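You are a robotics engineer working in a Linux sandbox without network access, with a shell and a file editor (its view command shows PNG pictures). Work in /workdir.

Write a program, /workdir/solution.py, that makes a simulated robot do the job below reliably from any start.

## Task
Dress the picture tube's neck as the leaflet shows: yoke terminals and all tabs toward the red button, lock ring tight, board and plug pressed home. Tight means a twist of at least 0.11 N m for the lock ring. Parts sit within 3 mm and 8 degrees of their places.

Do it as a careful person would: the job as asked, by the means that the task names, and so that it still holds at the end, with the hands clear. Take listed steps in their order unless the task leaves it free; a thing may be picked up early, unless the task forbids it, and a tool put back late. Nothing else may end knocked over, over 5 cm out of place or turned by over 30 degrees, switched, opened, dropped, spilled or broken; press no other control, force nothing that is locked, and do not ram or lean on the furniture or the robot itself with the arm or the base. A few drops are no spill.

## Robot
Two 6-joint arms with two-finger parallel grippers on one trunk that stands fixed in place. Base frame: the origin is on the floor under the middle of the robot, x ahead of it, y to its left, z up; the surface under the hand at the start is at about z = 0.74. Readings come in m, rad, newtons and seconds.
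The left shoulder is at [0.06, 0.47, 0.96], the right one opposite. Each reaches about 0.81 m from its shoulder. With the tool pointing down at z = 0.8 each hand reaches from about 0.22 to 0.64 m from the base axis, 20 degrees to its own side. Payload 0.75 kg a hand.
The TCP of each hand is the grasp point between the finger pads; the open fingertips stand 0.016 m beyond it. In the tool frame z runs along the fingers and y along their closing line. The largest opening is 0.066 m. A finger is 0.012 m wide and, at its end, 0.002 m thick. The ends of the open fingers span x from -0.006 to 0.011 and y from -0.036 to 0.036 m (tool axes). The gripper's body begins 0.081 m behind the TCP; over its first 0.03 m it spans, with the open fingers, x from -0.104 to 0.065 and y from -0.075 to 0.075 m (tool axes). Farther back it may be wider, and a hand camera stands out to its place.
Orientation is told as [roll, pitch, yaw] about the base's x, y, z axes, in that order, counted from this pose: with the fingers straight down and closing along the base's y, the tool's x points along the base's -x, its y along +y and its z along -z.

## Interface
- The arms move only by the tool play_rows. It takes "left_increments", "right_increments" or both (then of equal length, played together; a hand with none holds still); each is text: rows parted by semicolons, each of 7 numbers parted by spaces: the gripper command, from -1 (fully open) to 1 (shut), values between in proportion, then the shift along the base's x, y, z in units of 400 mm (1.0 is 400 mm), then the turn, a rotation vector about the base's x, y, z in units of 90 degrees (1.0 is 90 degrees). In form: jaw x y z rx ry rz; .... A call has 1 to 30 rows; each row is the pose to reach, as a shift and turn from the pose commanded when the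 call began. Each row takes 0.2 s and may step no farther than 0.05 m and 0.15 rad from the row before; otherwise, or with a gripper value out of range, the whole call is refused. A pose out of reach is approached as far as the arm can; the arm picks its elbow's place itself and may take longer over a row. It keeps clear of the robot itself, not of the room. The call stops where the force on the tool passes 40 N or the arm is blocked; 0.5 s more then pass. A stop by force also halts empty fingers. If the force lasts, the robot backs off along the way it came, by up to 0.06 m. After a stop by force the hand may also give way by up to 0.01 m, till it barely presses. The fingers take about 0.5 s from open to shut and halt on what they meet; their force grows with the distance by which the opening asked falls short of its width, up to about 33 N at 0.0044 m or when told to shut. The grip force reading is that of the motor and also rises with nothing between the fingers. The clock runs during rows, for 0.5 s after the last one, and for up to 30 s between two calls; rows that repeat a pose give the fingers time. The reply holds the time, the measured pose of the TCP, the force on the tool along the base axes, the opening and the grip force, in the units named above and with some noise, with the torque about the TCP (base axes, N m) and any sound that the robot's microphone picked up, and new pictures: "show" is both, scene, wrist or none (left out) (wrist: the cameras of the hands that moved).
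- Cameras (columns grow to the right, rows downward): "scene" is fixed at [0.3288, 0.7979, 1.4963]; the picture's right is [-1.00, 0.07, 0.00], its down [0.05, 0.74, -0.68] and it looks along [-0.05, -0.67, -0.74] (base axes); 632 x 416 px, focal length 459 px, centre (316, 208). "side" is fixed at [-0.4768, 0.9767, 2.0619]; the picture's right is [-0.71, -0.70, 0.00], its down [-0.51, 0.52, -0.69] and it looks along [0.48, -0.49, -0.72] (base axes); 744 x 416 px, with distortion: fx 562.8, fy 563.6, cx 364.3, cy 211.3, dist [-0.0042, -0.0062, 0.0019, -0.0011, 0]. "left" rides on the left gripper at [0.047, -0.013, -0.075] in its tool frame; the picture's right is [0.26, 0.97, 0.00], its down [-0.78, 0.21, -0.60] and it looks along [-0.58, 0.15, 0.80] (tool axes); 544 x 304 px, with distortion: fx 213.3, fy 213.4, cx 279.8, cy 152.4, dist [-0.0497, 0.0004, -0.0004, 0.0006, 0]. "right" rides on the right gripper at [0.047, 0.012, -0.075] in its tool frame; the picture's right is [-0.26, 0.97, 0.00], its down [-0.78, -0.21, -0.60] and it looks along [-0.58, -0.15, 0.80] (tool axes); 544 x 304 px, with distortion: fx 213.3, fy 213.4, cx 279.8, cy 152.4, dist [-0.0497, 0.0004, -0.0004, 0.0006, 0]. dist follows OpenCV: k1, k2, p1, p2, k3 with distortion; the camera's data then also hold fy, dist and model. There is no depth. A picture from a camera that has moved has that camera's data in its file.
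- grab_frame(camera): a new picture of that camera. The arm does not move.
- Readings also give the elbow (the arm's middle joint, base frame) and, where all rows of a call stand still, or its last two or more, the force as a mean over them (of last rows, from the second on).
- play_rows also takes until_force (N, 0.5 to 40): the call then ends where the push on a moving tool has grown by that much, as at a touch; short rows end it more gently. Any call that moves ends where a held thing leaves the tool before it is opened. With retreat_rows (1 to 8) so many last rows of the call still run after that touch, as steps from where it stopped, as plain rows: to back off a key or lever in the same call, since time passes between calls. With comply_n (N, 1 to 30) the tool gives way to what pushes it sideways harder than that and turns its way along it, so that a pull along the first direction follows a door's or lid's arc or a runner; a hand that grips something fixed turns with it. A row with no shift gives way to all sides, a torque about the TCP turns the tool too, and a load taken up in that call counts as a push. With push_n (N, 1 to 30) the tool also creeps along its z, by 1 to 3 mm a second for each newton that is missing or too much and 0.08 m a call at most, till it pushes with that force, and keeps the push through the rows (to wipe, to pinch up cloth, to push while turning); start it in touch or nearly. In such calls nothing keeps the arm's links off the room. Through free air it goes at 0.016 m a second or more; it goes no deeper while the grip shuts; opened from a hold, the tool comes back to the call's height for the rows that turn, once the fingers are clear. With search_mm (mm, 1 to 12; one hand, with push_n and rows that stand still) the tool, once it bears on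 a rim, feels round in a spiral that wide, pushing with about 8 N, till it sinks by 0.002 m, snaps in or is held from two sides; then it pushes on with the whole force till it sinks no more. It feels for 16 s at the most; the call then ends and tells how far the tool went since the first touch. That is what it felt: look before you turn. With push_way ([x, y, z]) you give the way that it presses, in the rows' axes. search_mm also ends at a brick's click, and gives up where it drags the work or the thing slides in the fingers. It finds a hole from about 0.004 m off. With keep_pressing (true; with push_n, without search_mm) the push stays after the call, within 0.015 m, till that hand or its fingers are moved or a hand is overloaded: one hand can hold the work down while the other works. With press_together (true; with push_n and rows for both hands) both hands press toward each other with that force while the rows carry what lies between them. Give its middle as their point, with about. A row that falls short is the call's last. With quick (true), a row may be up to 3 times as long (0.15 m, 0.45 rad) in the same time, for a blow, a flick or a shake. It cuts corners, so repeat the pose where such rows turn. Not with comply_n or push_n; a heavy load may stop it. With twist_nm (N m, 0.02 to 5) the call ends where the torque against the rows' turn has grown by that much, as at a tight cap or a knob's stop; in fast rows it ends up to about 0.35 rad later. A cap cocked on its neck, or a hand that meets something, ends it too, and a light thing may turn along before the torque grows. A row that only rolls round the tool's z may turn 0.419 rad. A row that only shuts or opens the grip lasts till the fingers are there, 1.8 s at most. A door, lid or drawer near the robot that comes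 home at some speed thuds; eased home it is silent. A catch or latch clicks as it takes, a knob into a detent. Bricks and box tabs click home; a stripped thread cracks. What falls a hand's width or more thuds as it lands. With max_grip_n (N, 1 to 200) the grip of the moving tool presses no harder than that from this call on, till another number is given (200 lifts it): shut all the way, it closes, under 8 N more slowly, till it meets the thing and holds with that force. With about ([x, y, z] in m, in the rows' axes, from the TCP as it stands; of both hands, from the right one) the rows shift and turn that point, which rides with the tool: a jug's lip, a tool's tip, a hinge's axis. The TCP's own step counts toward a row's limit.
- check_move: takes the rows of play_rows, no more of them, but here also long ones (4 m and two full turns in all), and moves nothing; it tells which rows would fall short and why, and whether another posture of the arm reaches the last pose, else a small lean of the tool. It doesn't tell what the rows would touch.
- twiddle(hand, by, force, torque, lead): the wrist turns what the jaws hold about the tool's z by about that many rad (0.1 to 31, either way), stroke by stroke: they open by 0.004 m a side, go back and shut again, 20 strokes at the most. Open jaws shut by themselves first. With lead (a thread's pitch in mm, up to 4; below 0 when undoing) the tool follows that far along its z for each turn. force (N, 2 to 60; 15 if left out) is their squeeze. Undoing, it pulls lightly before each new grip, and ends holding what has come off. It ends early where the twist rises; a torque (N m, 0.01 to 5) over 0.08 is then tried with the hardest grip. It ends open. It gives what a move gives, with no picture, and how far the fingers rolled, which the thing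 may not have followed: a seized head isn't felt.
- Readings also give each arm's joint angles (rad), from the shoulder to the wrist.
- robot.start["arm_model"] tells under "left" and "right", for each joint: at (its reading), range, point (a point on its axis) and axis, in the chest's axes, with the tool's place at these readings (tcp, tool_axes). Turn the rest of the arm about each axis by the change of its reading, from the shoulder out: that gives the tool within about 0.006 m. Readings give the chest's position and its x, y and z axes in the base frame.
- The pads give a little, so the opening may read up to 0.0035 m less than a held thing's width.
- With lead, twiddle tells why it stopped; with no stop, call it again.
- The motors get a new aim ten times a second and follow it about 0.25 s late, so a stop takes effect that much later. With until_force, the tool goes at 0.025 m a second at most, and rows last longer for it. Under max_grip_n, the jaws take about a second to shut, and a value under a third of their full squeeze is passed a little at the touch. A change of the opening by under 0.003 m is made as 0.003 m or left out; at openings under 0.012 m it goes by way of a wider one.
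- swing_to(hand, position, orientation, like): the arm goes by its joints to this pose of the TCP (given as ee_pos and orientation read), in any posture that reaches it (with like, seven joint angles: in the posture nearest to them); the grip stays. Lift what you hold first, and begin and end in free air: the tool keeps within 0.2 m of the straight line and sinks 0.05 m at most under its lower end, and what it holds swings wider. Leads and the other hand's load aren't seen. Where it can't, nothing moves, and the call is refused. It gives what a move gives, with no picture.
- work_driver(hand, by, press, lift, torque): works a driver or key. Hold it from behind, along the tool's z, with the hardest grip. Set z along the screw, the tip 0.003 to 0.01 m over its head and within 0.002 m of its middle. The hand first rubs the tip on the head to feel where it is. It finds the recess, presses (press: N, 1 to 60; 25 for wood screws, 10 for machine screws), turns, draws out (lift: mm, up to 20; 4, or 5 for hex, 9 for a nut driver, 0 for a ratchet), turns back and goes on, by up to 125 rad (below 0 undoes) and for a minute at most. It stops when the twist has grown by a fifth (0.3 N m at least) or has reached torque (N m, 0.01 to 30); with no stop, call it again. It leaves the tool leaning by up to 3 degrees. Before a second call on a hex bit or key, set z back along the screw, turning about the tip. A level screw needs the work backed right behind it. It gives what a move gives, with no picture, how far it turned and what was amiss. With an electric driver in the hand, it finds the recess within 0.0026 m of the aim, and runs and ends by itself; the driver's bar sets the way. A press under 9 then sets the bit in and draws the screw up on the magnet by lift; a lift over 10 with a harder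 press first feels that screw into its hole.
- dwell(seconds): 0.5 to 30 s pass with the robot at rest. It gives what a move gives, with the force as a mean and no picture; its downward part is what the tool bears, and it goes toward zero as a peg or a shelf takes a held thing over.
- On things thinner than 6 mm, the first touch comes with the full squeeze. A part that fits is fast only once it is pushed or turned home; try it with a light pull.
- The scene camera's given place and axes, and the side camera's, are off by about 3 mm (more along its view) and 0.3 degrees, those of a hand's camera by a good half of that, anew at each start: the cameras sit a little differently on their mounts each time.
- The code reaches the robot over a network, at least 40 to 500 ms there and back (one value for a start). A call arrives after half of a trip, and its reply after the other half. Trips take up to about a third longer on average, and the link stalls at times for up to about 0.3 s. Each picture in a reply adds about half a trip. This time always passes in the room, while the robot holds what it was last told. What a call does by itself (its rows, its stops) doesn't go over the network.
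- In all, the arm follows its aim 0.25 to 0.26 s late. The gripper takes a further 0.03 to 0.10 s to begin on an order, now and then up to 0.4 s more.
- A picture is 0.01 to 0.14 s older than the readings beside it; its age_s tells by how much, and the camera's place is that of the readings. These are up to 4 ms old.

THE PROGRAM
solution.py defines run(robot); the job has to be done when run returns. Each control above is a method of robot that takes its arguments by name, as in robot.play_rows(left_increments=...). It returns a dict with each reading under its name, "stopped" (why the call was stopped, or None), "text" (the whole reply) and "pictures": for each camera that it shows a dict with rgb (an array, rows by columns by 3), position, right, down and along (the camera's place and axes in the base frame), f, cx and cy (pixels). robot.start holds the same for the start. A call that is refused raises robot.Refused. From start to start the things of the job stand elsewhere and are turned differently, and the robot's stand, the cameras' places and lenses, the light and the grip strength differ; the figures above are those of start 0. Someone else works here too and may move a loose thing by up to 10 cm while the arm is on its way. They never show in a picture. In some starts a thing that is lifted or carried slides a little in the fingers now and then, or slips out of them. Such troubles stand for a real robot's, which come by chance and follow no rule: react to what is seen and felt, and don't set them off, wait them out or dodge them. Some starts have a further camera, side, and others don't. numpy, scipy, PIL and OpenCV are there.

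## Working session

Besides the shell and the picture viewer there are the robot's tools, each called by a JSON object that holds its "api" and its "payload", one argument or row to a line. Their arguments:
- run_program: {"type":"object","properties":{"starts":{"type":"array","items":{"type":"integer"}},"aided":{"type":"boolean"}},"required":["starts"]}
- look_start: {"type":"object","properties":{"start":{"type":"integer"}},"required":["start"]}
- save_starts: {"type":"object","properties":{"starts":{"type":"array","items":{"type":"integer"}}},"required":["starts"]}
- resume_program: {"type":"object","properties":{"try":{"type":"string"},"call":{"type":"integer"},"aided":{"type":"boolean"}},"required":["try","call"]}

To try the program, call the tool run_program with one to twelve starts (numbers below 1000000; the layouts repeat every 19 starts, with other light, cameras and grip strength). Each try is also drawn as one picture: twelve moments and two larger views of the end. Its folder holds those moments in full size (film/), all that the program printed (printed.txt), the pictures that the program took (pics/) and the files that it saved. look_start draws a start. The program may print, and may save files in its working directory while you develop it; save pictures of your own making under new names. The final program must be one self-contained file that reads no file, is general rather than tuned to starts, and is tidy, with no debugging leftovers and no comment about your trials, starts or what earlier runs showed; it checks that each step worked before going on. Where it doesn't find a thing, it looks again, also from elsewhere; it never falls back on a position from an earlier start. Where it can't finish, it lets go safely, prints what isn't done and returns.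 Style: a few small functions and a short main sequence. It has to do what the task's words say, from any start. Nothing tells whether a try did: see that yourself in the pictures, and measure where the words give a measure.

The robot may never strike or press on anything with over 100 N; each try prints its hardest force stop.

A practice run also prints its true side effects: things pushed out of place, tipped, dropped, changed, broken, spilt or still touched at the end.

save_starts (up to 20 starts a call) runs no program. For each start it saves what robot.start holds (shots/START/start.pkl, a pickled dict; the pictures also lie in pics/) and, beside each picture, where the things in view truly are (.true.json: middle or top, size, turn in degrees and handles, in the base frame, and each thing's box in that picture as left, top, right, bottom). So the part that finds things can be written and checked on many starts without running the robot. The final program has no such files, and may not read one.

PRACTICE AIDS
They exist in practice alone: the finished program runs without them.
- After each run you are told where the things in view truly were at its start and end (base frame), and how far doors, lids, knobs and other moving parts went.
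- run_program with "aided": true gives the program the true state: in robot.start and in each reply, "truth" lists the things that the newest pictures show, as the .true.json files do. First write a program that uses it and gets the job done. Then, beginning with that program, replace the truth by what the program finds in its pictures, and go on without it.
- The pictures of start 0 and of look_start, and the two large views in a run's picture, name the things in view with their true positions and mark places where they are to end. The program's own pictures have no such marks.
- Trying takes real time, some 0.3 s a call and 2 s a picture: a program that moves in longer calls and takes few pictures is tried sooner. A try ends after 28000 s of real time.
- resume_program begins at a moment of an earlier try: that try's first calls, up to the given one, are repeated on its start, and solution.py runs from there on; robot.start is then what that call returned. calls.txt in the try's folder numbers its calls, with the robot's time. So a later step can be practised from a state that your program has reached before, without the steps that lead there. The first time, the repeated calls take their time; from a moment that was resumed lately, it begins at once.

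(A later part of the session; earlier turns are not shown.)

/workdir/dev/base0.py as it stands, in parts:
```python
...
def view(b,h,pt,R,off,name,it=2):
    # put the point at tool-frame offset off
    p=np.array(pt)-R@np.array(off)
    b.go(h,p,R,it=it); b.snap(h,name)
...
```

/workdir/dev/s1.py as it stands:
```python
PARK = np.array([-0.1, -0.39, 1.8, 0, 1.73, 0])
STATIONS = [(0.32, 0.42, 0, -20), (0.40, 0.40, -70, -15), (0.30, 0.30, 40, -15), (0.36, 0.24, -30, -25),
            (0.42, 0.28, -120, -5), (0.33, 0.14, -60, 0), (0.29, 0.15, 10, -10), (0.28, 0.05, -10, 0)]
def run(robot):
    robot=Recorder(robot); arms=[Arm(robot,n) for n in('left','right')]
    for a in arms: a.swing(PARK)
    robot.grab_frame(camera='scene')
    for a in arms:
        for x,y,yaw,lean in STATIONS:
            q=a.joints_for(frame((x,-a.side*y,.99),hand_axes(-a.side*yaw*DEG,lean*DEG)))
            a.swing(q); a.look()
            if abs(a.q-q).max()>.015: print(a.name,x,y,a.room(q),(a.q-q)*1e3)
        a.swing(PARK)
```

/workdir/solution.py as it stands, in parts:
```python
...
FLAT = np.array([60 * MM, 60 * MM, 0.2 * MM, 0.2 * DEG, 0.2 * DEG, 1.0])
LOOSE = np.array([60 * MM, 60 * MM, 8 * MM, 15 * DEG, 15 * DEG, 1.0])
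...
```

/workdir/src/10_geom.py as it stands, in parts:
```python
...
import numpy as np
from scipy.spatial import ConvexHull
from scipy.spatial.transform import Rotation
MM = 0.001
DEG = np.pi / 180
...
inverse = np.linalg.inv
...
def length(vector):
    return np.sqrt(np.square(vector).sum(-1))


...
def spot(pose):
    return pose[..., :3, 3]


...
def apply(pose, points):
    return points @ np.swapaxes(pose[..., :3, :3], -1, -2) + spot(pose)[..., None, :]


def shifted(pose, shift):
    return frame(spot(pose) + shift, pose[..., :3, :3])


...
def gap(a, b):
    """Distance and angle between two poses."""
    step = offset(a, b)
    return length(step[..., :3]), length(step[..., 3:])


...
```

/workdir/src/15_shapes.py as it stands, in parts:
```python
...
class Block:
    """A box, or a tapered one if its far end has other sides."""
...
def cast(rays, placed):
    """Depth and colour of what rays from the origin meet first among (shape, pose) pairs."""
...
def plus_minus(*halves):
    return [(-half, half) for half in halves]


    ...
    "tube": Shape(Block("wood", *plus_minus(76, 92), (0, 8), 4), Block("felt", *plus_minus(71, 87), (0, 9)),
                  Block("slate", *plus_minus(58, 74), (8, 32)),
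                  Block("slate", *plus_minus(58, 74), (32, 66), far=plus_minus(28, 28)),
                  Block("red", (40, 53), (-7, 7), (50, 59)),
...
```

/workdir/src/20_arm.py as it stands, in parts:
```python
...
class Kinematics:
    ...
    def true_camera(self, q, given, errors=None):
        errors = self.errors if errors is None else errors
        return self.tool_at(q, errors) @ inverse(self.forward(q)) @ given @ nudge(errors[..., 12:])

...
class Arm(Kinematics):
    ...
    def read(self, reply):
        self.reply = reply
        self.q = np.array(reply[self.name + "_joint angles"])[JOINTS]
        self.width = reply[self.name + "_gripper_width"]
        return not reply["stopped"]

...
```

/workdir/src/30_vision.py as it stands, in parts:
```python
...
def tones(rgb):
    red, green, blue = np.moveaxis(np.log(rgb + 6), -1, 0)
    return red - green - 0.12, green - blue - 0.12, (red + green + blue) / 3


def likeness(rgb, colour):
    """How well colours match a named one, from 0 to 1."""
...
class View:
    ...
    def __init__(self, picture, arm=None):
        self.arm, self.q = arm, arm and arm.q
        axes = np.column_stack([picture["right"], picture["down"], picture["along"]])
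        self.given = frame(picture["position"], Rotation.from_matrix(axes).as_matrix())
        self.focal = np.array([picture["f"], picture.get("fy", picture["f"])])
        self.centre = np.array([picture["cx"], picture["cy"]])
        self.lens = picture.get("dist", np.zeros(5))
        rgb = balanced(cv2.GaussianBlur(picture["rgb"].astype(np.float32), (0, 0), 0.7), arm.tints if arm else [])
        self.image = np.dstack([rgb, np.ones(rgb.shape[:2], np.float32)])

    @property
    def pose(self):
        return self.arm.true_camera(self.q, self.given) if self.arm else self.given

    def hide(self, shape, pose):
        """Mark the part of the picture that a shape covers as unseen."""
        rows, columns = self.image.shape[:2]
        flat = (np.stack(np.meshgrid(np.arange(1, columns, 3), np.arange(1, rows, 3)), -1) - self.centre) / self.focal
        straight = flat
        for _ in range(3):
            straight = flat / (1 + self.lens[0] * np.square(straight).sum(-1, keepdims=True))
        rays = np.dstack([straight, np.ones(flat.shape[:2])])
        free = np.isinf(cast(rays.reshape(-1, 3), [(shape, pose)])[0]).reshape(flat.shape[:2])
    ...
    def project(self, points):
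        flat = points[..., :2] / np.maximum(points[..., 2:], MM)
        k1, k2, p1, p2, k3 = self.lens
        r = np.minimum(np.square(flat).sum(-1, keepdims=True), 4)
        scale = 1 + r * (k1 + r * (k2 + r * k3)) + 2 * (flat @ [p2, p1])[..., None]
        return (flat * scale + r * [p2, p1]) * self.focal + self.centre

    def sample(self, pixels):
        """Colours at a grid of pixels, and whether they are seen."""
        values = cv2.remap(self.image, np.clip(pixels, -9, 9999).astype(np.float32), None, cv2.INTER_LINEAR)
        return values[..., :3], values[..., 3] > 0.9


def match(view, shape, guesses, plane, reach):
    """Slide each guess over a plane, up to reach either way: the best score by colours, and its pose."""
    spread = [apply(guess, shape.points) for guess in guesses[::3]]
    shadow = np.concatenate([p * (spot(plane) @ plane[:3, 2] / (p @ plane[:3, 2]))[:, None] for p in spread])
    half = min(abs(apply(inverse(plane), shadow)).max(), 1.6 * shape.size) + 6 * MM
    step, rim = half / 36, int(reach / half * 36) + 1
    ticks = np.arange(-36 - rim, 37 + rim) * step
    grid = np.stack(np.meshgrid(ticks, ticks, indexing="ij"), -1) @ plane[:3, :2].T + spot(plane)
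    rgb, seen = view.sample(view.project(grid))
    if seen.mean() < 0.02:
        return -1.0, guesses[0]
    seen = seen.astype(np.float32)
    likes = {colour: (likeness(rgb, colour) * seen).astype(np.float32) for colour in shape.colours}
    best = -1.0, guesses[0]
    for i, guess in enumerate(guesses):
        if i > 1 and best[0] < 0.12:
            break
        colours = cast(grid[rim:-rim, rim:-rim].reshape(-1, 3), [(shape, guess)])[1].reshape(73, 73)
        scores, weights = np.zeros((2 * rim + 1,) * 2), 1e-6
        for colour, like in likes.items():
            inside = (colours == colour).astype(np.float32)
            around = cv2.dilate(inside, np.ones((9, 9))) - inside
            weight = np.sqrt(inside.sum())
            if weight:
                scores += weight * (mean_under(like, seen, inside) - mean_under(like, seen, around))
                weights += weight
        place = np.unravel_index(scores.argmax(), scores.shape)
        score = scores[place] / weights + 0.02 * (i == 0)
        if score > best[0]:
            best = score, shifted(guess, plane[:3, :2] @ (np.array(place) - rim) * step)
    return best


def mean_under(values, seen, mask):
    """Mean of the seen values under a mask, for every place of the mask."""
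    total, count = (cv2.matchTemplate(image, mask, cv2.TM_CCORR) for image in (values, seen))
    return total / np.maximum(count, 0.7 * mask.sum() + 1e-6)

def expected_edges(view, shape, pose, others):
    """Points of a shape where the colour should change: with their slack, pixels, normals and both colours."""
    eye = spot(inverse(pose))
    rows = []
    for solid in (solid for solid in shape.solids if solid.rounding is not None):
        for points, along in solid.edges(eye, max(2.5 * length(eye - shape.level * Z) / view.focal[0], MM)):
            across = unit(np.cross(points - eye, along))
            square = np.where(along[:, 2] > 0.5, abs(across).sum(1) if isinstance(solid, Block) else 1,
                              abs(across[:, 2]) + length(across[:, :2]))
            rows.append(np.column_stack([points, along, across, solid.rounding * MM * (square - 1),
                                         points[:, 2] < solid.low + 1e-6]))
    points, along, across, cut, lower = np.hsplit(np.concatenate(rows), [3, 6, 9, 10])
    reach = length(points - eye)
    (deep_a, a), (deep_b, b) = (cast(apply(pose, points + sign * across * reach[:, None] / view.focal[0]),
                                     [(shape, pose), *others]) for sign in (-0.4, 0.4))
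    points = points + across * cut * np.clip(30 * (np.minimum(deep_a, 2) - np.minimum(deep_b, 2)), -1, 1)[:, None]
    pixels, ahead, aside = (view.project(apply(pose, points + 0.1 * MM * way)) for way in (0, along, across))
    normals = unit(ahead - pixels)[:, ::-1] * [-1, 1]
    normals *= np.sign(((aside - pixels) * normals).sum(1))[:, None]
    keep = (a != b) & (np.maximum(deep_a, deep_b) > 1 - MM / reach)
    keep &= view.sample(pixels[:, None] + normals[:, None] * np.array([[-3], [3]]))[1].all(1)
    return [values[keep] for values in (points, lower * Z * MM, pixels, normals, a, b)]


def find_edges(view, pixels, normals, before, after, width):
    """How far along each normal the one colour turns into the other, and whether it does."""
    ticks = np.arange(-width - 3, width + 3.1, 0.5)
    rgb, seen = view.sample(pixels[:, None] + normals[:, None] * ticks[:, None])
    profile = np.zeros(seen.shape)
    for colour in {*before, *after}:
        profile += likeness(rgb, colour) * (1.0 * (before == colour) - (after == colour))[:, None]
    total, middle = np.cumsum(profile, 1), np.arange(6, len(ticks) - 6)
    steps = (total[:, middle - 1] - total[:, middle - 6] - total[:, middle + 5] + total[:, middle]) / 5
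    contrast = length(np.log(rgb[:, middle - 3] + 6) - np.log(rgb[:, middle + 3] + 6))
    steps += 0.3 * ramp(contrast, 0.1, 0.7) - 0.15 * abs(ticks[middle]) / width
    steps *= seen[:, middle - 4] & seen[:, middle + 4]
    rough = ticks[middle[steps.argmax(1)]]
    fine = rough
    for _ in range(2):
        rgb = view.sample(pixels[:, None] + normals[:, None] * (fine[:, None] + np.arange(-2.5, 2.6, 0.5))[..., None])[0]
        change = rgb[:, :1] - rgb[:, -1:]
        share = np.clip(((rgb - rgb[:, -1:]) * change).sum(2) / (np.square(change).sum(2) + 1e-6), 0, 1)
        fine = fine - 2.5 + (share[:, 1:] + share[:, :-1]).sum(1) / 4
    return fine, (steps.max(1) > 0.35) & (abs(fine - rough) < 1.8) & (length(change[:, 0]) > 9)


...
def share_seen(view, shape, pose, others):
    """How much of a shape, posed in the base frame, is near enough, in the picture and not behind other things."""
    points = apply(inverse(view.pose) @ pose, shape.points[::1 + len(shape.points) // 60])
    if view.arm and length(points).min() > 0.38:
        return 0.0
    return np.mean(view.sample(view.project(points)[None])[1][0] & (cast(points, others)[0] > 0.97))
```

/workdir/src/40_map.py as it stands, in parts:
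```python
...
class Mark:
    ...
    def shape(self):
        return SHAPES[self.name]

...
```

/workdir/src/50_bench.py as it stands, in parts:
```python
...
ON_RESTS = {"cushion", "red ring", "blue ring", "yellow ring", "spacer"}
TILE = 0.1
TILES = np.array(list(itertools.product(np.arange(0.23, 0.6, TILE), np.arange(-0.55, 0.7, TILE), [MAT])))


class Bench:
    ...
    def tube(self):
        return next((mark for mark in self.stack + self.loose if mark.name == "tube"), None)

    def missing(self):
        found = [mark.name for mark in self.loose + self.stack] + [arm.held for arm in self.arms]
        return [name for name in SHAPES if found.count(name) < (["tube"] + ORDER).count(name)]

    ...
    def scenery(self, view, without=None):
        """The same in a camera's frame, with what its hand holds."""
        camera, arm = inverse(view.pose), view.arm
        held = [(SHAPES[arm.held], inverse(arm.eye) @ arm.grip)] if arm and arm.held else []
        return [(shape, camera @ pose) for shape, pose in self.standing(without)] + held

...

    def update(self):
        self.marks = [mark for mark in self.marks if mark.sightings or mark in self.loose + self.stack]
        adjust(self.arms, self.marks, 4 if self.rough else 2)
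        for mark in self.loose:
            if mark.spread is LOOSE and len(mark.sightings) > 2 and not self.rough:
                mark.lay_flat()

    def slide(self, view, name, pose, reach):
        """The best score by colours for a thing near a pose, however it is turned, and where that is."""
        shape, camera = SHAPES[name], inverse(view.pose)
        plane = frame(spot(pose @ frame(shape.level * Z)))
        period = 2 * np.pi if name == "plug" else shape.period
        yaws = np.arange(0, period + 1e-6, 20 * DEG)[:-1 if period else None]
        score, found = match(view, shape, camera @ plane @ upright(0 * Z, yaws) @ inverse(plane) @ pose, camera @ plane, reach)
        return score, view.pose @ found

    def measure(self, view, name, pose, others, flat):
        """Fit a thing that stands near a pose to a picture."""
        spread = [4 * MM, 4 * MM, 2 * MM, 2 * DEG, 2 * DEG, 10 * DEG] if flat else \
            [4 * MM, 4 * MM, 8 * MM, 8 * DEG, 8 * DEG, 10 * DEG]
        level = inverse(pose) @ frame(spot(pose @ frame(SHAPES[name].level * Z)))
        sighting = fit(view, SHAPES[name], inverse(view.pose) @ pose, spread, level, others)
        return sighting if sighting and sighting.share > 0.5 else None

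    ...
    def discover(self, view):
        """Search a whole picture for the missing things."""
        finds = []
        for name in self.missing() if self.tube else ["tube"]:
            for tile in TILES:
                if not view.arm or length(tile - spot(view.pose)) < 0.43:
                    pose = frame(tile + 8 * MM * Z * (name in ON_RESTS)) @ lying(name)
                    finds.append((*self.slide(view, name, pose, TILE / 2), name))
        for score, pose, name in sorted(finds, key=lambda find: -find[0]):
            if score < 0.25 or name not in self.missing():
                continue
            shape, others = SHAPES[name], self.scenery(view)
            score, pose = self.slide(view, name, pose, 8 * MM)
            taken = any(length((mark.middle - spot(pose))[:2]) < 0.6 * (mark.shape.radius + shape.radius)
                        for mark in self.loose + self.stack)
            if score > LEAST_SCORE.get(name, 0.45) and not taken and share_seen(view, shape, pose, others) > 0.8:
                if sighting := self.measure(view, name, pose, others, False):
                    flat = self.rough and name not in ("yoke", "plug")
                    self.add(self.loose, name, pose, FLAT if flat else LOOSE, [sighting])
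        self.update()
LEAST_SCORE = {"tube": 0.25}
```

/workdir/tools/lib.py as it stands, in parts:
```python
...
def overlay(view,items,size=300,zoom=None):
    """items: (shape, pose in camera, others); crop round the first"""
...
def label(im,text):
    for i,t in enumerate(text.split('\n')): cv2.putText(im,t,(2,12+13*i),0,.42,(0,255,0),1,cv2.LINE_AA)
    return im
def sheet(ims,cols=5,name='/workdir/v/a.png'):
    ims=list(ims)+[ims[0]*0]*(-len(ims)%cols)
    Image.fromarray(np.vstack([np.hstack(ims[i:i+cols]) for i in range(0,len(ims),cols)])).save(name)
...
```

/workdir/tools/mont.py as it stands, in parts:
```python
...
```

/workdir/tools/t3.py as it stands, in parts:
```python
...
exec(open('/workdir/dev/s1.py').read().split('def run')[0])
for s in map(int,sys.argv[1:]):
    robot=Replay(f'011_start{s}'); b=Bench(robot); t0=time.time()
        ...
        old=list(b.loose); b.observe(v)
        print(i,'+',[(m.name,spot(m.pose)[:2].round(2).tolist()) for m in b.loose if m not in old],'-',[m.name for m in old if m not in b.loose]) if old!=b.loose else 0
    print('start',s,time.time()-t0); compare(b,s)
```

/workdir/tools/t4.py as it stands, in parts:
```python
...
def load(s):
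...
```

View /workdir/v/a.png

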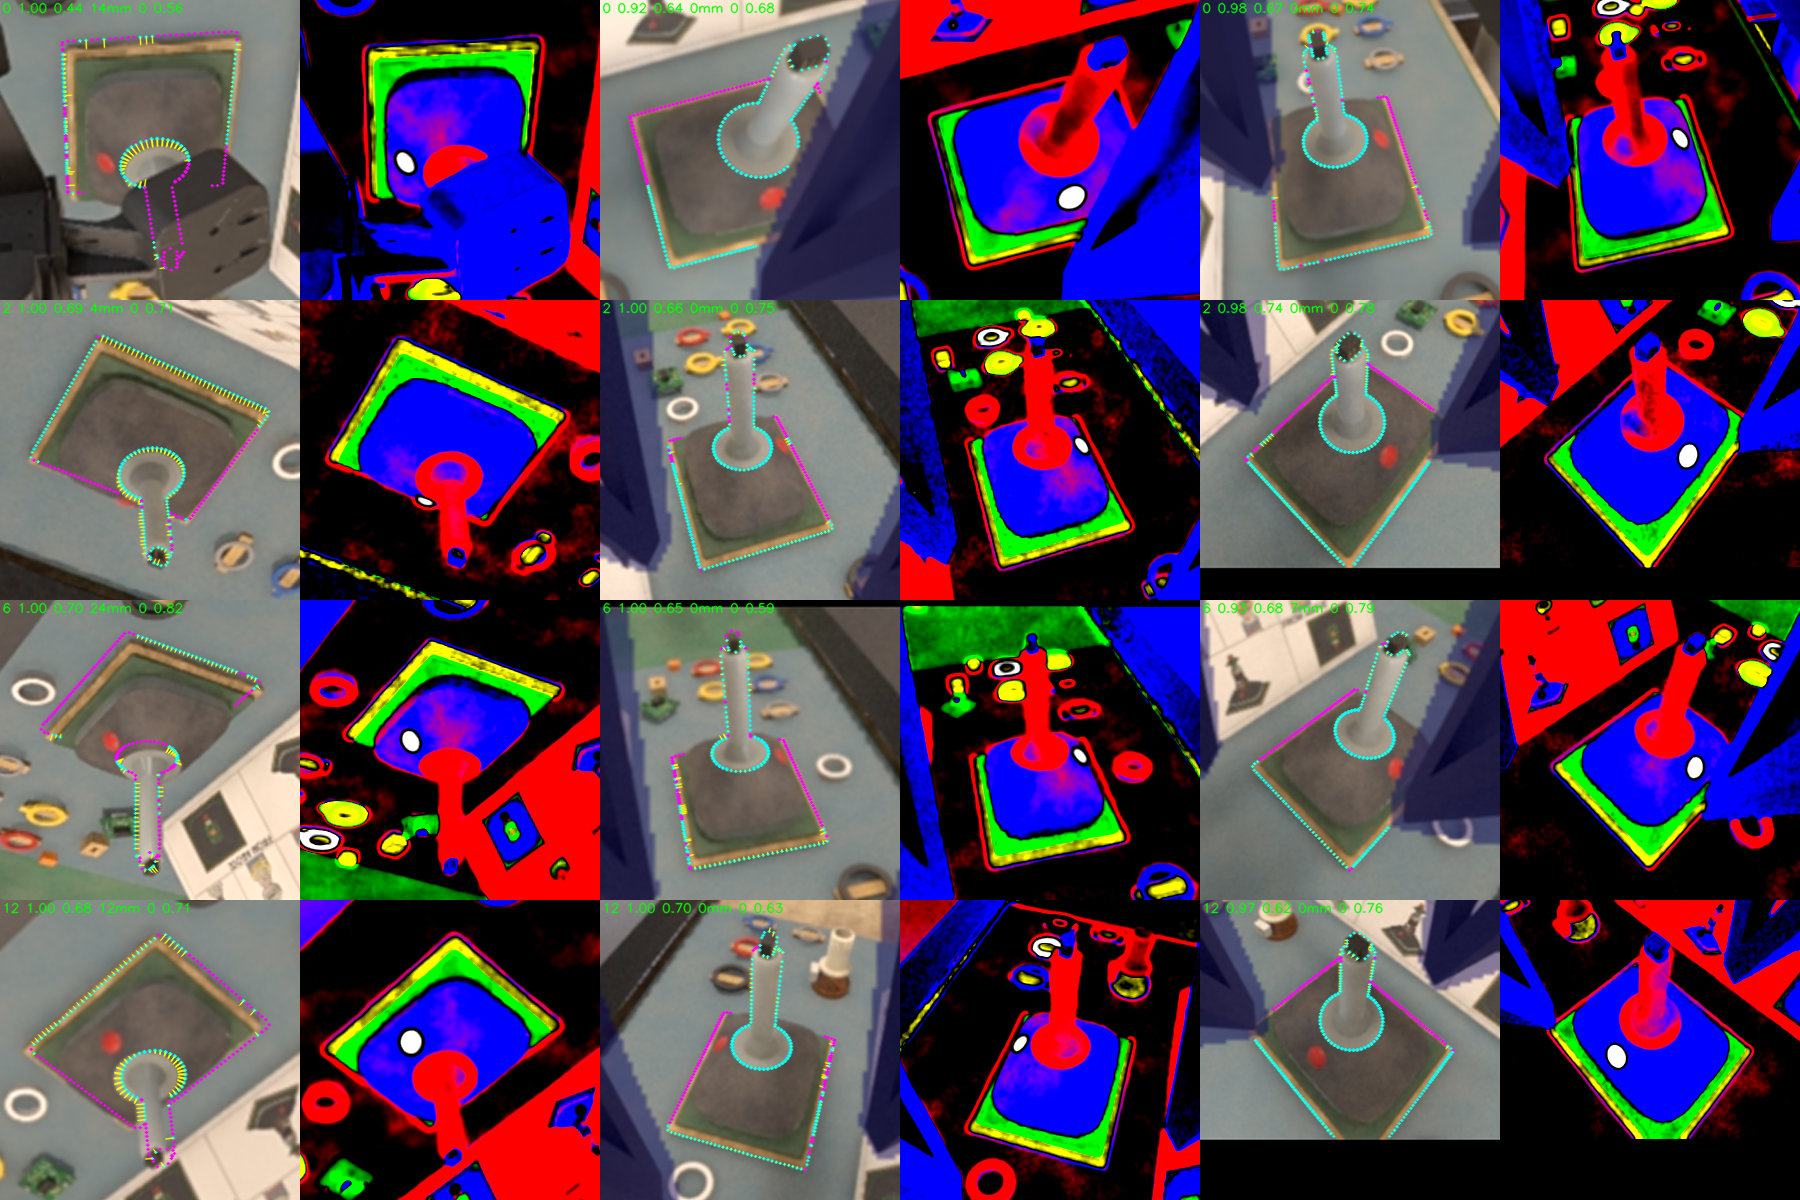

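```bash
cd /workdir; python3 - <<'EOF'
p='/workdir/src/15_shapes.py'; s=open(p).read()
s=s.replace('''Block("slate", *plus_minus(58, 74), (8, 32)),
                  Block("slate", *plus_minus(58, 74), (32, 66), far=plus_minus(28, 28)),''','''Block("slate", *plus_minus(52, 68), (8, 28), far=plus_minus(65, 82)),
                  Block("slate", *plus_minus(65, 82), (28, 66), far=plus_minus(28, 28)),''')
open(p,'w').write(s)
p='/workdir/src/30_vision.py'; s=open(p).read()
s=s.replace('''        self.image = np.dstack([rgb, np.ones(rgb.shape[:2], np.float32)])
''','''        self.image = np.dstack([rgb, np.ones(rgb.shape[:2], np.float32)])
''')
open(p,'w').write(s)
p='/workdir/src/50_bench.py'; s=open(p).read()
s=s.replace('LEAST_SCORE = {"tube": 0.25}\n','').replace('LEAST_SCORE.get(name, 0.45)','0.4')
s=s.replace('''                if not view.arm or length(tile - spot(view.pose)) < 0.43:
''','''                near = not view.arm or length(tile - spot(view.pose)) < 0.43
                if near and (not self.tube or length(tile - self.tube.middle) < 0.5):
''').replace('for name in self.missing() if self.tube else ["tube"]:','for name in self.missing() if self.tube else ["tube"]:')
open(p,'w').write(s)
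EOF
cd tools; python3 -m cProfile -s tottime t3.py 6 2>&1 | head -40 & python3 t3.py 0 2 > /tmp/b.txt; wait; cat /tmp/b.txt
```

```text
0 + [('tube', [0.39, -0.02])] - []
1 + [('red ring', [0.28, 0.25]), ('blue ring', [0.28, 0.32]), ('cushion', [0.27, 0.17]), ('yoke', [0.44, 0.36])] - []
3 + [('spacer', [0.36, 0.31])] - []
8 + [('lock ring', [0.24, -0.02]), ('spacer', [0.27, -0.16])] - []
9 + [('blue ring', [0.29, -0.23]), ('plug', [0.44, -0.33])] - []
10 + [('red ring', [0.36, -0.31]), ('board', [0.45, -0.21])] - []
11 + [('yellow ring', [0.28, -0.31]), ('plug', [0.43, -0.34])] - ['plug']
12 + [('yellow ring', [0.36, -0.23])] - []
start 6 30.58147931098938
 tube shift [-6.26 -2.6   0.1 ] missing []
   blue ring    n=4 [-0.8  1.2 -0.7  0.   0.1 -0.4] flat
   yoke         n=3 [ -5.1 -10.4   0.3 -13.3   7.7  -0.5] loose
   plug         n=2 [  4.2   2.1  -1.6 -20.3   6.6  87.5] loose
         5136603 function calls (5121487 primitive calls) in 31.101 seconds

   Ordered by: internal time

   ncalls  tottime  percall  cumtime  percall filename:lineno(function)
    30652   13.722    0.000   13.722    0.000 {matchTemplate}
   223689    2.034    0.000    2.034    0.000 {method 'reduce' of 'numpy.ufunc' objects}
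     2531    1.663    0.001    2.281    0.001 30_vision.py:72(project)
    15891    1.333    0.000    1.721    0.000 15_shapes.py:70(hit)
     1251    1.121    0.001   24.518    0.020 30_vision.py:85(match)
    90459    1.053    0.000    1.691    0.000 10_geom.py:40(rot)
    19129    0.926    0.000    1.690    0.000 15_shapes.py:19(within)
     2097    0.637    0.000    0.637    0.000 {remap}
     2299    0.556    0.000    0.622    0.000 30_vision.py:16(tones)
     5126    0.430    0.000    4.775    0.001 15_shapes.py:105(cast)
     1331    0.418    0.000    0.418    0.000 10_geom.py:32(wrap)
    24298    0.351    0.000    0.656    0.000 _linalg.py:557(inv)
     2282    0.339    0.000    1.513    0.001 30_vision.py:21(likeness)
    11717    0.322    0.000    2.125    0.000 15_shapes.py:26(hit)
    15326    0.228    0.000   14.157    0.001 30_vision.py:118(mean_under)
   100156    0.199    0.000    0.272    0.000 _twodim_base_impl.py:176(eye)
   108792    0.196    0.000    0.448    0.000 10_geom.py:24(length)
    13178    0.186    0.000    2.033    0.000 20_arm.py:29(links)
    39644    0.183    0.000    0.419    0.000 10_geom.py:52(frame)
     7805    0.176    0.000    0.176    0.000 {dilate}
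    57233    0.163    0.000    0.248    0.000 numeric.py:1420(normalize_axis_tuple)
    80938    0.143    0.000    0.143    0.000 {method 'outer' of 'numpy.ufunc' objects}
0 + [('tube', [0.43, 0.14])] - []
1 + [('red ring', [0.33, 0.4]), ('blue ring', [0.33, 0.47]), ('yoke', [0.46, 0.37]), ('spacer', [0.42, 0.47])] - []
3 + [('cushion', [0.34, 0.31])] - []
6 + [('lock ring', [0.43, 0.01])] - []
7 + [('blue ring', [0.33, -0.08]), ('spacer', [0.33, -0.01])] - []
11 + [('yellow ring', [0.34, -0.16]), ('plug', [0.39, -0.14])] - []
12 + [('red ring', [0.43, -0.16])] - []
13 + [('yellow ring', [0.42, -0.09])] - []
14 + [('board', [0.51, -0.03])] - []
start 0 29.473572969436646
 tube shift [ 5.15 -1.25  0.06] missing []
   yoke         n=3 [ 0.5 -0.3  3.2 -0.6  0.4 -0.8] loose
   blue ring    n=5 [ 1.7 -1.  -0.2 -0.1 -0.1 -0.9] flat
   yellow ring  n=5 [-2.5  1.  -0.1  0.   0.  -0.6] flat
   plug         n=6 [ 3.3  6.7  2.2 11.8 -1.3 -0.9] loose
   red ring     n=4 [ 3.  -0.  -0.2 -0.  -0.  -0.4] flat
   yellow ring  n=4 [ 2.   0.3 -0.2  0.1  0.  -1. ] flat
   board        n=1 [ 2.6  1.7 -0.2 -0.1  0.  -1. ] flat
0 + [('tube', [0.37, 0.1])] - []
1 + [('blue ring', [0.28, 0.4]), ('yoke', [0.46, 0.4]), ('spacer', [0.37, 0.41])] - []
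3 + [('red ring', [0.28, 0.34]), ('cushion', [0.28, 0.26])] - []
5 + [('tube', [0.37, 0.1])] - ['tube']
6 + [('lock ring', [0.42, -0.04])] - []
8 + [('blue ring', [0.29, -0.13]), ('spacer', [0.28, -0.06])] - []
9 + [('yellow ring', [0.28, -0.21]), ('plug', [0.29, -0.26])] - []
11 + [('red ring', [0.37, -0.21]), ('board', [0.43, -0.11])] - ['plug']
12 + [('plug', [0.29, -0.27])] - []
13 + [('yellow ring', [0.37, -0.13])] - []
start 2 33.739842891693115
 tube shift [-4.73  1.36 -0.01] missing []
   yoke         n=3 [ 0.4  0.9  2.5 -0.1  0.1  0.5] loose
   red ring     n=6 [ 1.3 -0.6 -0.6 -0.1  0.1 -0.4] flat
   plug         n=2 [-2.2  1.6  7.7  0.4 -3.3  1.4] loose
```

```bash
cd /workdir; python3 - <<'EOF'
p='/workdir/src/30_vision.py'; s=open(p).read()
a=s.index('def match'); b=s.index('def expected_edges')
s=s[:a]+'''def match(view, shape, guesses, plane, reach):
    """Slide each guess over a plane, up to reach either way: the best score by colours, and its pose."""
    points = apply(guesses[::3], shape.points).reshape(-1, 3)
    shadow = points * (spot(plane) @ plane[:3, 2] / (points @ plane[:3, 2]))[:, None]
    half = min(abs(apply(inverse(plane), shadow)).max(), 1.6 * shape.size) + 6 * MM
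    cells = 18 if reach > half / 2 else 30
    step, rim, side = half / cells, int(reach / half * cells) + 1, 2 * cells + 1
    ticks = np.arange(-cells - rim, cells + rim + 1) * step
    grid = np.stack(np.meshgrid(ticks, ticks, indexing="ij"), -1) @ plane[:3, :2].T + spot(plane)
    rgb, seen = view.sample(view.project(grid))
    likes = {colour: likeness(rgb, colour) * seen for colour in shape.colours}
    if max(like.sum() for like in likes.values()) < 0.03 * side ** 2:
        return -1.0, guesses[0]
    rays = grid[rim:-rim, rim:-rim].reshape(-1, 3)
    colours = np.array([cast(rays, [(shape, guess)])[1] for guess in guesses]).reshape(-1, side, side)
    scores, weights = 0.0, 1e-6
    for colour, like in likes.items():
        inside = colours == colour
        around = ndimage.maximum_filter(inside, (1, *[1 + 2 * (cells // 9)] * 2)) & ~inside
        within, beside = np.split(mean_under(like, seen, np.concatenate([inside, around])), 2, axis=1)
        weight = np.sqrt(inside.sum((1, 2)))
        scores, weights = scores + weight * (within - beside), weights + weight
    scores = scores / weights + 0.02 * (np.arange(len(guesses)) == 0)
    *place, best = np.unravel_index(scores.argmax(), (2 * rim + 1, 2 * rim + 1, len(guesses)))
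    return scores.max(), shifted(guesses[best], plane[:3, :2] @ (np.array(place) - rim) * step)


def mean_under(values, seen, masks):
    """Mean of the seen values under each mask, for every place of the mask."""
    flat = masks.reshape(len(masks), -1).T.astype(np.float32)
    total, count = (sliding_window_view(image.astype(np.float32), masks.shape[1:]).reshape(-1, len(flat)) @ flat
                    for image in (values, seen))
    return total / np.maximum(count, 0.7 * flat.sum(0) + 1e-6)


'''+s[b:]
open(p,'w').write(s)
p='/workdir/src/10_geom.py'; s=open(p).read()
s=s.replace('from scipy.spatial import ConvexHull','from numpy.lib.stride_tricks import sliding_window_view\nfrom scipy import ndimage\nfrom scipy.spatial import ConvexHull'); open(p,'w').write(s)
p='/workdir/src/50_bench.py'; s=open(p).read()
s=s.replace('for name in self.missing() if self.tube else ["tube"]:','for name in self.missing() if self.tube else ["tube"]:')
s+='''
    def review(self, views):
        """Measure everything again, now that the arms' errors are roughly known. Forget what only one picture shows."""
        self.rough = False
        for mark in self.marks:
            mark.sightings = []
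        for mark in self.loose:
            for view in views:
                others = self.scenery(view, mark)
                if share_seen(view, mark.shape, mark.pose, others) > 0.55:
                    mark.sightings += filter(None, [self.measure(view, mark.name, mark.pose, others, mark.spread is FLAT)])
            mark.spread = FLAT if mark is self.tube else LOOSE
        self.loose = [mark for mark in self.loose if mark.sightings]
        self.update()
        self.update()
'''
open(p,'w').write(s)
EOF
cd tools; sed -i 's/^    print(.start.,s,time.time()-t0); compare(b,s)/    b.review(V[1:]); print("start",s,time.time()-t0); compare(b,s)/; s/^        print(i,/        0 and print(i,/' t3.py; python3 t3.py 6 4 9 11 > /tmp/a.txt 2>&1 & python3 t3.py 0 2 12 18 > /tmp/b.txt 2>&1; wait; cat /tmp/a.txt /tmp/b.txt
```

```text
start 6 24.602421522140503
 tube shift [-6.76 -1.92  0.1 ] missing []
   cushion      n=5 [-0.3  0.2 -2.7 -1.2 -2.2  0. ] loose
   yoke         n=3 [ -6.1  -8.9   1.7 -12.9   7.5  -0.4] loose
   board        n=5 [-0.4  0.7 -2.6 -0.2 -1.9 -1.3] loose
   plug         n=3 [  4.2   3.3   0.8 -21.7   5.  -89.7] loose
start 4 23.57038164138794
 tube shift [-0.81 -0.03 -0.03] missing []
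   red ring     n=4 [ 0.9 -1.8 -0.  -0.   0.   0.3] flat
   blue ring    n=1 [-0.8  1.5 -2.1  0.5  1.5  0.1] loose
   yoke         n=3 [ 1.3 -0.7  3.4  0.2 -0.2  2.2] loose
   cushion      n=5 [-1.2  1.4 -0.   0.1  0.   0. ] flat
   spacer       n=1 [-0.3  2.3  1.3 -0.6  0.8  0. ] loose
   yellow ring  n=3 [ 0.2 -1.6  0.2  0.   0.   0.1] flat
   lock ring    n=3 [ 0.4 -1.3  4.  -0.5 -0.   0. ] loose
   board        n=4 [-0.5  1.5  0.1 -0.   0.   0.4] flat
   yellow ring  n=4 [ 0.7  1.6  0.2 -0.  -0.   0.6] flat
   red ring     n=4 [-0.2 -1.9  0.2  0.1  0.   0.2] flat
   plug         n=5 [ -1.7  -2.3   1.5 -11.1 -14.7 -80.3] loose
start 9 23.83458113670349
 tube shift [1.78 0.17 0.06] missing []
   blue ring    n=4 [ 1.   0.8 -1.6 -0.7  0.3  0. ] flat
   spacer       n=4 [ 0.8  0.3 -2.5  1.  -0.6  0. ] loose
   cushion      n=4 [ 0.3  0.3 -3.8  0.2  3.   0. ] loose
   board        n=5 [-0.1  1.  -2.3 -0.8 -1.4 -1.1] flat
   plug         n=4 [  0.2  -6.5  -2.8 -25.9   3.9  -0. ] loose
start 11 23.92348313331604
 tube shift [-0.71  3.74  0.01] missing []
   lock ring    n=5 [ 0.1 -0.5  2.7 -0.4 -2.1  0. ] loose
   plug         n=4 [  1.1   0.5   5.8  -1.5 -11.5   1.3] loose
start 0 23.525924921035767
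 tube shift [ 5.58 -1.56  0.04] missing []
   yoke         n=3 [ 0.3 -0.3  3.1 -0.6  0.3 -0.8] loose
   blue ring    n=5 [ 1.3 -1.  -1.5 -0.9 -0.1 -1. ] flat
   yellow ring  n=5 [-2.4  1.  -0.1  0.   0.  -0.6] flat
   plug         n=6 [ 3.3  6.7  2.4 13.4 -2.4 -0.8] loose
   red ring     n=5 [ 2.8 -0.1 -0.1 -0.  -0.  -0.3] flat
   yellow ring  n=5 [ 1.8  0.1 -0.1  0.   0.  -0.7] flat
   board        n=1 [ 4.   3.   2.2  0.9 -1.9 -1.7] loose
start 2 29.56359100341797
 tube shift [-6.94  1.56  0.02] missing []
   yellow ring  n=6 [-0.7  1.2 -0.8  0.1 -0.1 -0.2] flat
   red ring     n=6 [ 1.1 -0.8 -0.6 -0.1  0.2 -0.4] flat
   plug         n=4 [  2.4  -1.1   3.2 -22.3   7.2 -89.1] loose
start 12 23.89585828781128
 tube shift [6.2  3.42 0.  ] missing []
   cushion      n=4 [-0.4  0.1 -1.9 -0.8 -0.2  0. ] flat
   board        n=4 [-1.8 -0.3 -0.1  0.   0.   0.2] flat
   plug         n=4 [-8.9 -0.2 -0.   0.   0.  -0.2] flat
   lock ring    n=5 [-0.8  0.1  3.4  0.9 -0.5  0. ] loose
start 18 29.9946711063385
 tube shift [-2.53 -6.86  0.08] missing ['lock ring', 'plug']
   cushion      n=5 [ 0.1  0.3 -2.7  0.6  2.6  0. ] loose
   board        n=4 [-0.4 -0.5 -2.3 -0.1  0.5 -1.2] flat
```

```bash
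cd /workdir; sed -i '/mark.spread = FLAT if mark is self.tube else LOOSE/d' src/50_bench.py; cd tools; python3 -m cProfile -s cumtime t3.py 18 2>&1 | head -40;  python3 tools/mont.py 2>/dev/null; cd ..; python3 tools/mont.py 4 0.85 r $(ls runs/011_start18/pics/*_right.png | grep -v 000_)
```

```text
start 18 34.04973387718201
 tube shift [-2.33 -4.58  0.15] missing ['lock ring', 'plug']
   blue ring    n=4 [ 1.2  0.9 -0.2 -0.   0.1 -0. ] flat
   yoke         n=5 [-1.1 -1.2  2.8 -0.1  0.7 -0.6] loose
         7356632 function calls (7340035 primitive calls) in 34.599 seconds

   Ordered by: cumulative time

   ncalls  tottime  percall  cumtime  percall filename:lineno(function)
    413/1    0.004    0.000   34.600   34.600 {built-in method builtins.exec}
        1    0.001    0.001   34.600   34.600 t3.py:1(<module>)
       17    0.002    0.000   31.786    1.870 50_bench.py:71(observe)
       17    0.039    0.002   28.948    1.703 50_bench.py:93(discover)
     1410    0.044    0.000   27.558    0.020 50_bench.py:54(slide)
     1410    0.874    0.001   26.236    0.019 30_vision.py:85(match)
     1393    0.221    0.000   18.908    0.014 30_vision.py:112(mean_under)
     4179   12.591    0.003   18.570    0.004 30_vision.py:115(<genexpr>)
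   149797    5.666    0.000    5.666    0.000 {method 'reshape' of 'numpy.ndarray' objects}
    10055    0.473    0.000    5.229    0.001 15_shapes.py:105(cast)
      124    0.002    0.000    3.175    0.026 50_bench.py:63(measure)
      124    0.040    0.000    3.119    0.025 30_vision.py:176(fit)
     7825    0.062    0.000    3.059    0.000 20_arm.py:67(true_camera)
     7742    0.007    0.000    2.872    0.000 30_vision.py:57(pose)
    15686    0.037    0.000    2.342    0.000 20_arm.py:38(forward)
      362    0.137    0.000    2.270    0.006 30_vision.py:120(expected_edges)
    26043    0.405    0.000    2.176    0.000 15_shapes.py:26(hit)
    15686    0.202    0.000    2.171    0.000 20_arm.py:29(links)
    36598    1.634    0.000    2.124    0.000 15_shapes.py:70(hit)
        1    0.002    0.002    1.998    1.998 50_bench.py:115(review)
   109195    1.149    0.000    1.835    0.000 10_geom.py:42(rot)
    96611    0.084    0.000    1.833    0.000 10_geom.py:50(turn)
    40356    0.959    0.000    1.612    0.000 15_shapes.py:19(within)
   340610    1.557    0.000    1.557    0.000 {method 'reduce' of 'numpy.ufunc' objects}
     7825    0.020    0.000    1.540    0.000 20_arm.py:62(tool_at)
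   197906    0.097    0.000    1.331    0.000 {method 'sum' of 'numpy.ndarray' objects}
       58    0.003    0.000    1.281    0.022 __init__.py:1(<module>)
   197906    0.067    0.000    1.234    0.000 _methods.py:49(_sum)
     1086    0.010    0.000    1.201    0.001 30_vision.py:133(<genexpr>)
     2814    0.023    0.000    0.914    0.000 10_geom.py:112(linearise)
       36    0.000    0.000    0.878    0.024 50_bench.py:47(update)
```

View /workdir/v/a.png

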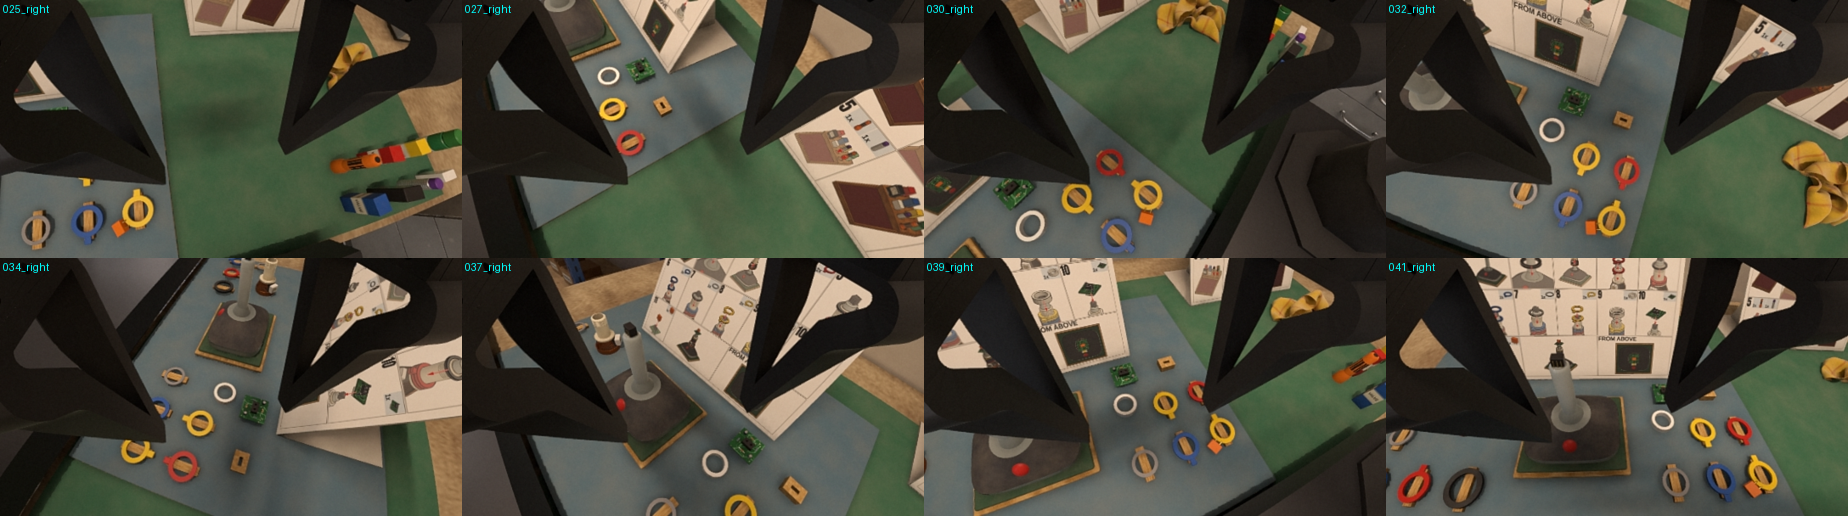

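```bash
cd /workdir; python3 - <<'EOF'
p='/workdir/src/30_vision.py'; s=open(p).read()
a=s.index('    flat = masks.reshape'); b=s.index('def expected_edges')
s=s[:a]+'''    masks = masks.astype(np.float32)
    total, count = (np.array([cv2.matchTemplate(image.astype(np.float32), mask, cv2.TM_CCORR).ravel() for mask in masks]).T
                    for image in (values, seen))
    return total / np.maximum(count, 0.7 * masks.sum((1, 2)) + 1e-6)


'''+s[b:]
s=s.replace('''    @property
    def pose(self):
        return self.arm.true_camera(self.q, self.given) if self.arm else self.given

''','')
s=s.replace('''        self.focal = np.array(''','''        self.pose = arm.true_camera(self.q, self.given) if arm else self.given
        self.focal = np.array(''')
open(p,'w').write(s)
p='/workdir/src/10_geom.py'; s=open(p).read()
s=s.replace('from numpy.lib.stride_tricks import sliding_window_view\n',''); open(p,'w').write(s)
p='/workdir/src/50_bench.py'; s=open(p).read()
s=s.replace('''    def update(self):
''','''    def update(self, *views):
''').replace('''        for mark in self.loose:
            if mark.spread is LOOSE''','''        for view in (view for view in views if view.arm):
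            view.pose = view.arm.true_camera(view.q, view.given)
        for mark in self.loose:
            if mark.spread is LOOSE''')
s=s.replace('''        self.update()
        if self.missing''','''        self.update(view)
        if self.missing''').replace('''[sighting])
        self.update()''','''[sighting])
        self.update(view)''').replace('''        self.rough = False
''','''        self.update(*views)
        self.rough = False
''').replace('''        self.update()
        self.update()
''','''        self.update()
''')
s=s.replace('def slide(self, view, name, pose, reach):','def slide(self, view, name, pose, reach, step=20 * DEG):').replace('period + 1e-6, 20 * DEG)','period + 1e-6, step)')
s=s.replace('pose, TILE / 2), name','pose, TILE / 2, np.pi), name').replace('''            score, pose = self.slide(view, name, pose, 8 * MM)
''','''            for _ in range(2):
                score, pose = self.slide(view, name, pose, shape.size / 4 + 3 * MM)
''').replace('< 0.6 * (mark.shape.radius + shape.radius)','< max(mark.shape.radius, shape.radius) / 2')
s=s.replace('''            if score > 0.4 and not taken''','''            DEBUG and print('   cand',name,spot(pose).round(3),round(score,2),taken,share_seen(view, shape, pose, others))
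            if score > 0.4 and not taken''').replace('TILE = 0.1\n','TILE = 0.1\nDEBUG = False\n')
open(p,'w').write(s)
EOF
cd tools; sed -i 's/^for s in map/DEBUG=os.environ.get("DEBUG")\nfor s in map/' t3.py; DEBUG=1 python3 t3.py 18 | grep -E "lock|plug|start|tube"
```

```text
start 18 14.965672731399536
 tube shift [-2.03 -4.57  0.16] missing ['lock ring']
   plug         n=5 [  0.5  -0.1   1.5 -23.4   8.4  -4.2] loose
```

```bash
cd /workdir/tools; sed -i 's/^DEBUG=/import lib; lib.DEBUG=/' t3.py;  DEBUG=1 python3 t3.py 18 | grep -E "lock|plug|start|tube" | head -40; cat > t7.py <<'EOF'
from t4 import *
ims=[]
for s in (18,4,12):
    b,V=load(s); m=[m for m in b.loose if m.name=='lock ring'][0]; k=0
    for v in V[1:]:
        oth=b.scenery(v,m); P=inverse(v.pose)@m.pose; sn=share_seen(v,m.shape,m.pose,oth)
        if (sn<.8 and v.arm) or k>2: continue
        k+=1; sc,p=b.slide(v,m.name,m.pose,.008); f=b.measure(v,m.name,p,oth,False)
        im=overlay(v,[(m.shape,P,oth)]); 
        c=v.project(apply(P,m.shape.points)); lo,hi=c.min(0),c.max(0); mid=(lo+hi)/2; half=(hi-lo).max()*.62
        g=np.stack(np.meshgrid(np.linspace(half,-half,300),np.linspace(half,-half,300)),-1)+mid
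        rgb,seen=v.sample(g); L=np.dstack([likeness(rgb,'white')]*3); print(np.percentile(tones(rgb)[2],99),np.array(tones(rgb))[:,tones(rgb)[2]>5].mean(1))
        ims+=[label(im,f'{s} {sn:.2f} {sc:.2f} {gap(p,m.pose)[0]*1e3:.0f}mm {gap(p,m.pose)[1]/DEG:.0f} {f.share if f else 0:.2f}'),(np.clip(L,0,1)*255).astype(np.uint8)]
sheet(ims,6)
EOF
python3 t7.py
```

```text
   cand tube [ 0.38 -0.01  0.75] 0.66 False 1.0
   cand lock ring [0.36 0.32 0.75] 0.46 True 0.74
   cand lock ring [0.39 0.14 0.75] 0.43 False 0.0
   cand plug [0.39 0.21 0.75] 0.3 True 0.3333333333333333
   cand lock ring [0.36 0.31 0.75] 0.28 True 0.74
   cand lock ring [0.4  0.19 0.75] 0.23 True 0.08
   cand lock ring [0.41 0.19 0.75] 0.44 False 0.28
   cand lock ring [0.36 0.31 0.75] 0.33 True 0.74
   cand lock ring [0.38 0.16 0.75] 0.52 False 1.0
   cand plug [ 0.27 -0.25  0.75] 0.57 False 1.0
   cand plug [ 0.27 -0.29  0.75] 0.58 False 1.0
start 18 14.946044921875
 tube shift [-2.03 -4.57  0.16] missing ['lock ring']
   plug         n=5 [  0.5  -0.1   1.5 -23.4   8.4  -4.2] loose
5.3702936 [-0.02  0.    5.26]
5.361617 [-0.01 -0.    5.21]
5.368253 [-0.02 -0.    5.23]
5.3967175 [-0.01  0.01  5.25]
5.4689994 [-0.    0.01  5.23]
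5.378764 [-0.01  0.01  5.23]
5.3499565 [-0.01  0.01  5.22]
5.4233375 [-0.03  0.    5.28]
5.3734875 [-0.02  0.    5.25]
```

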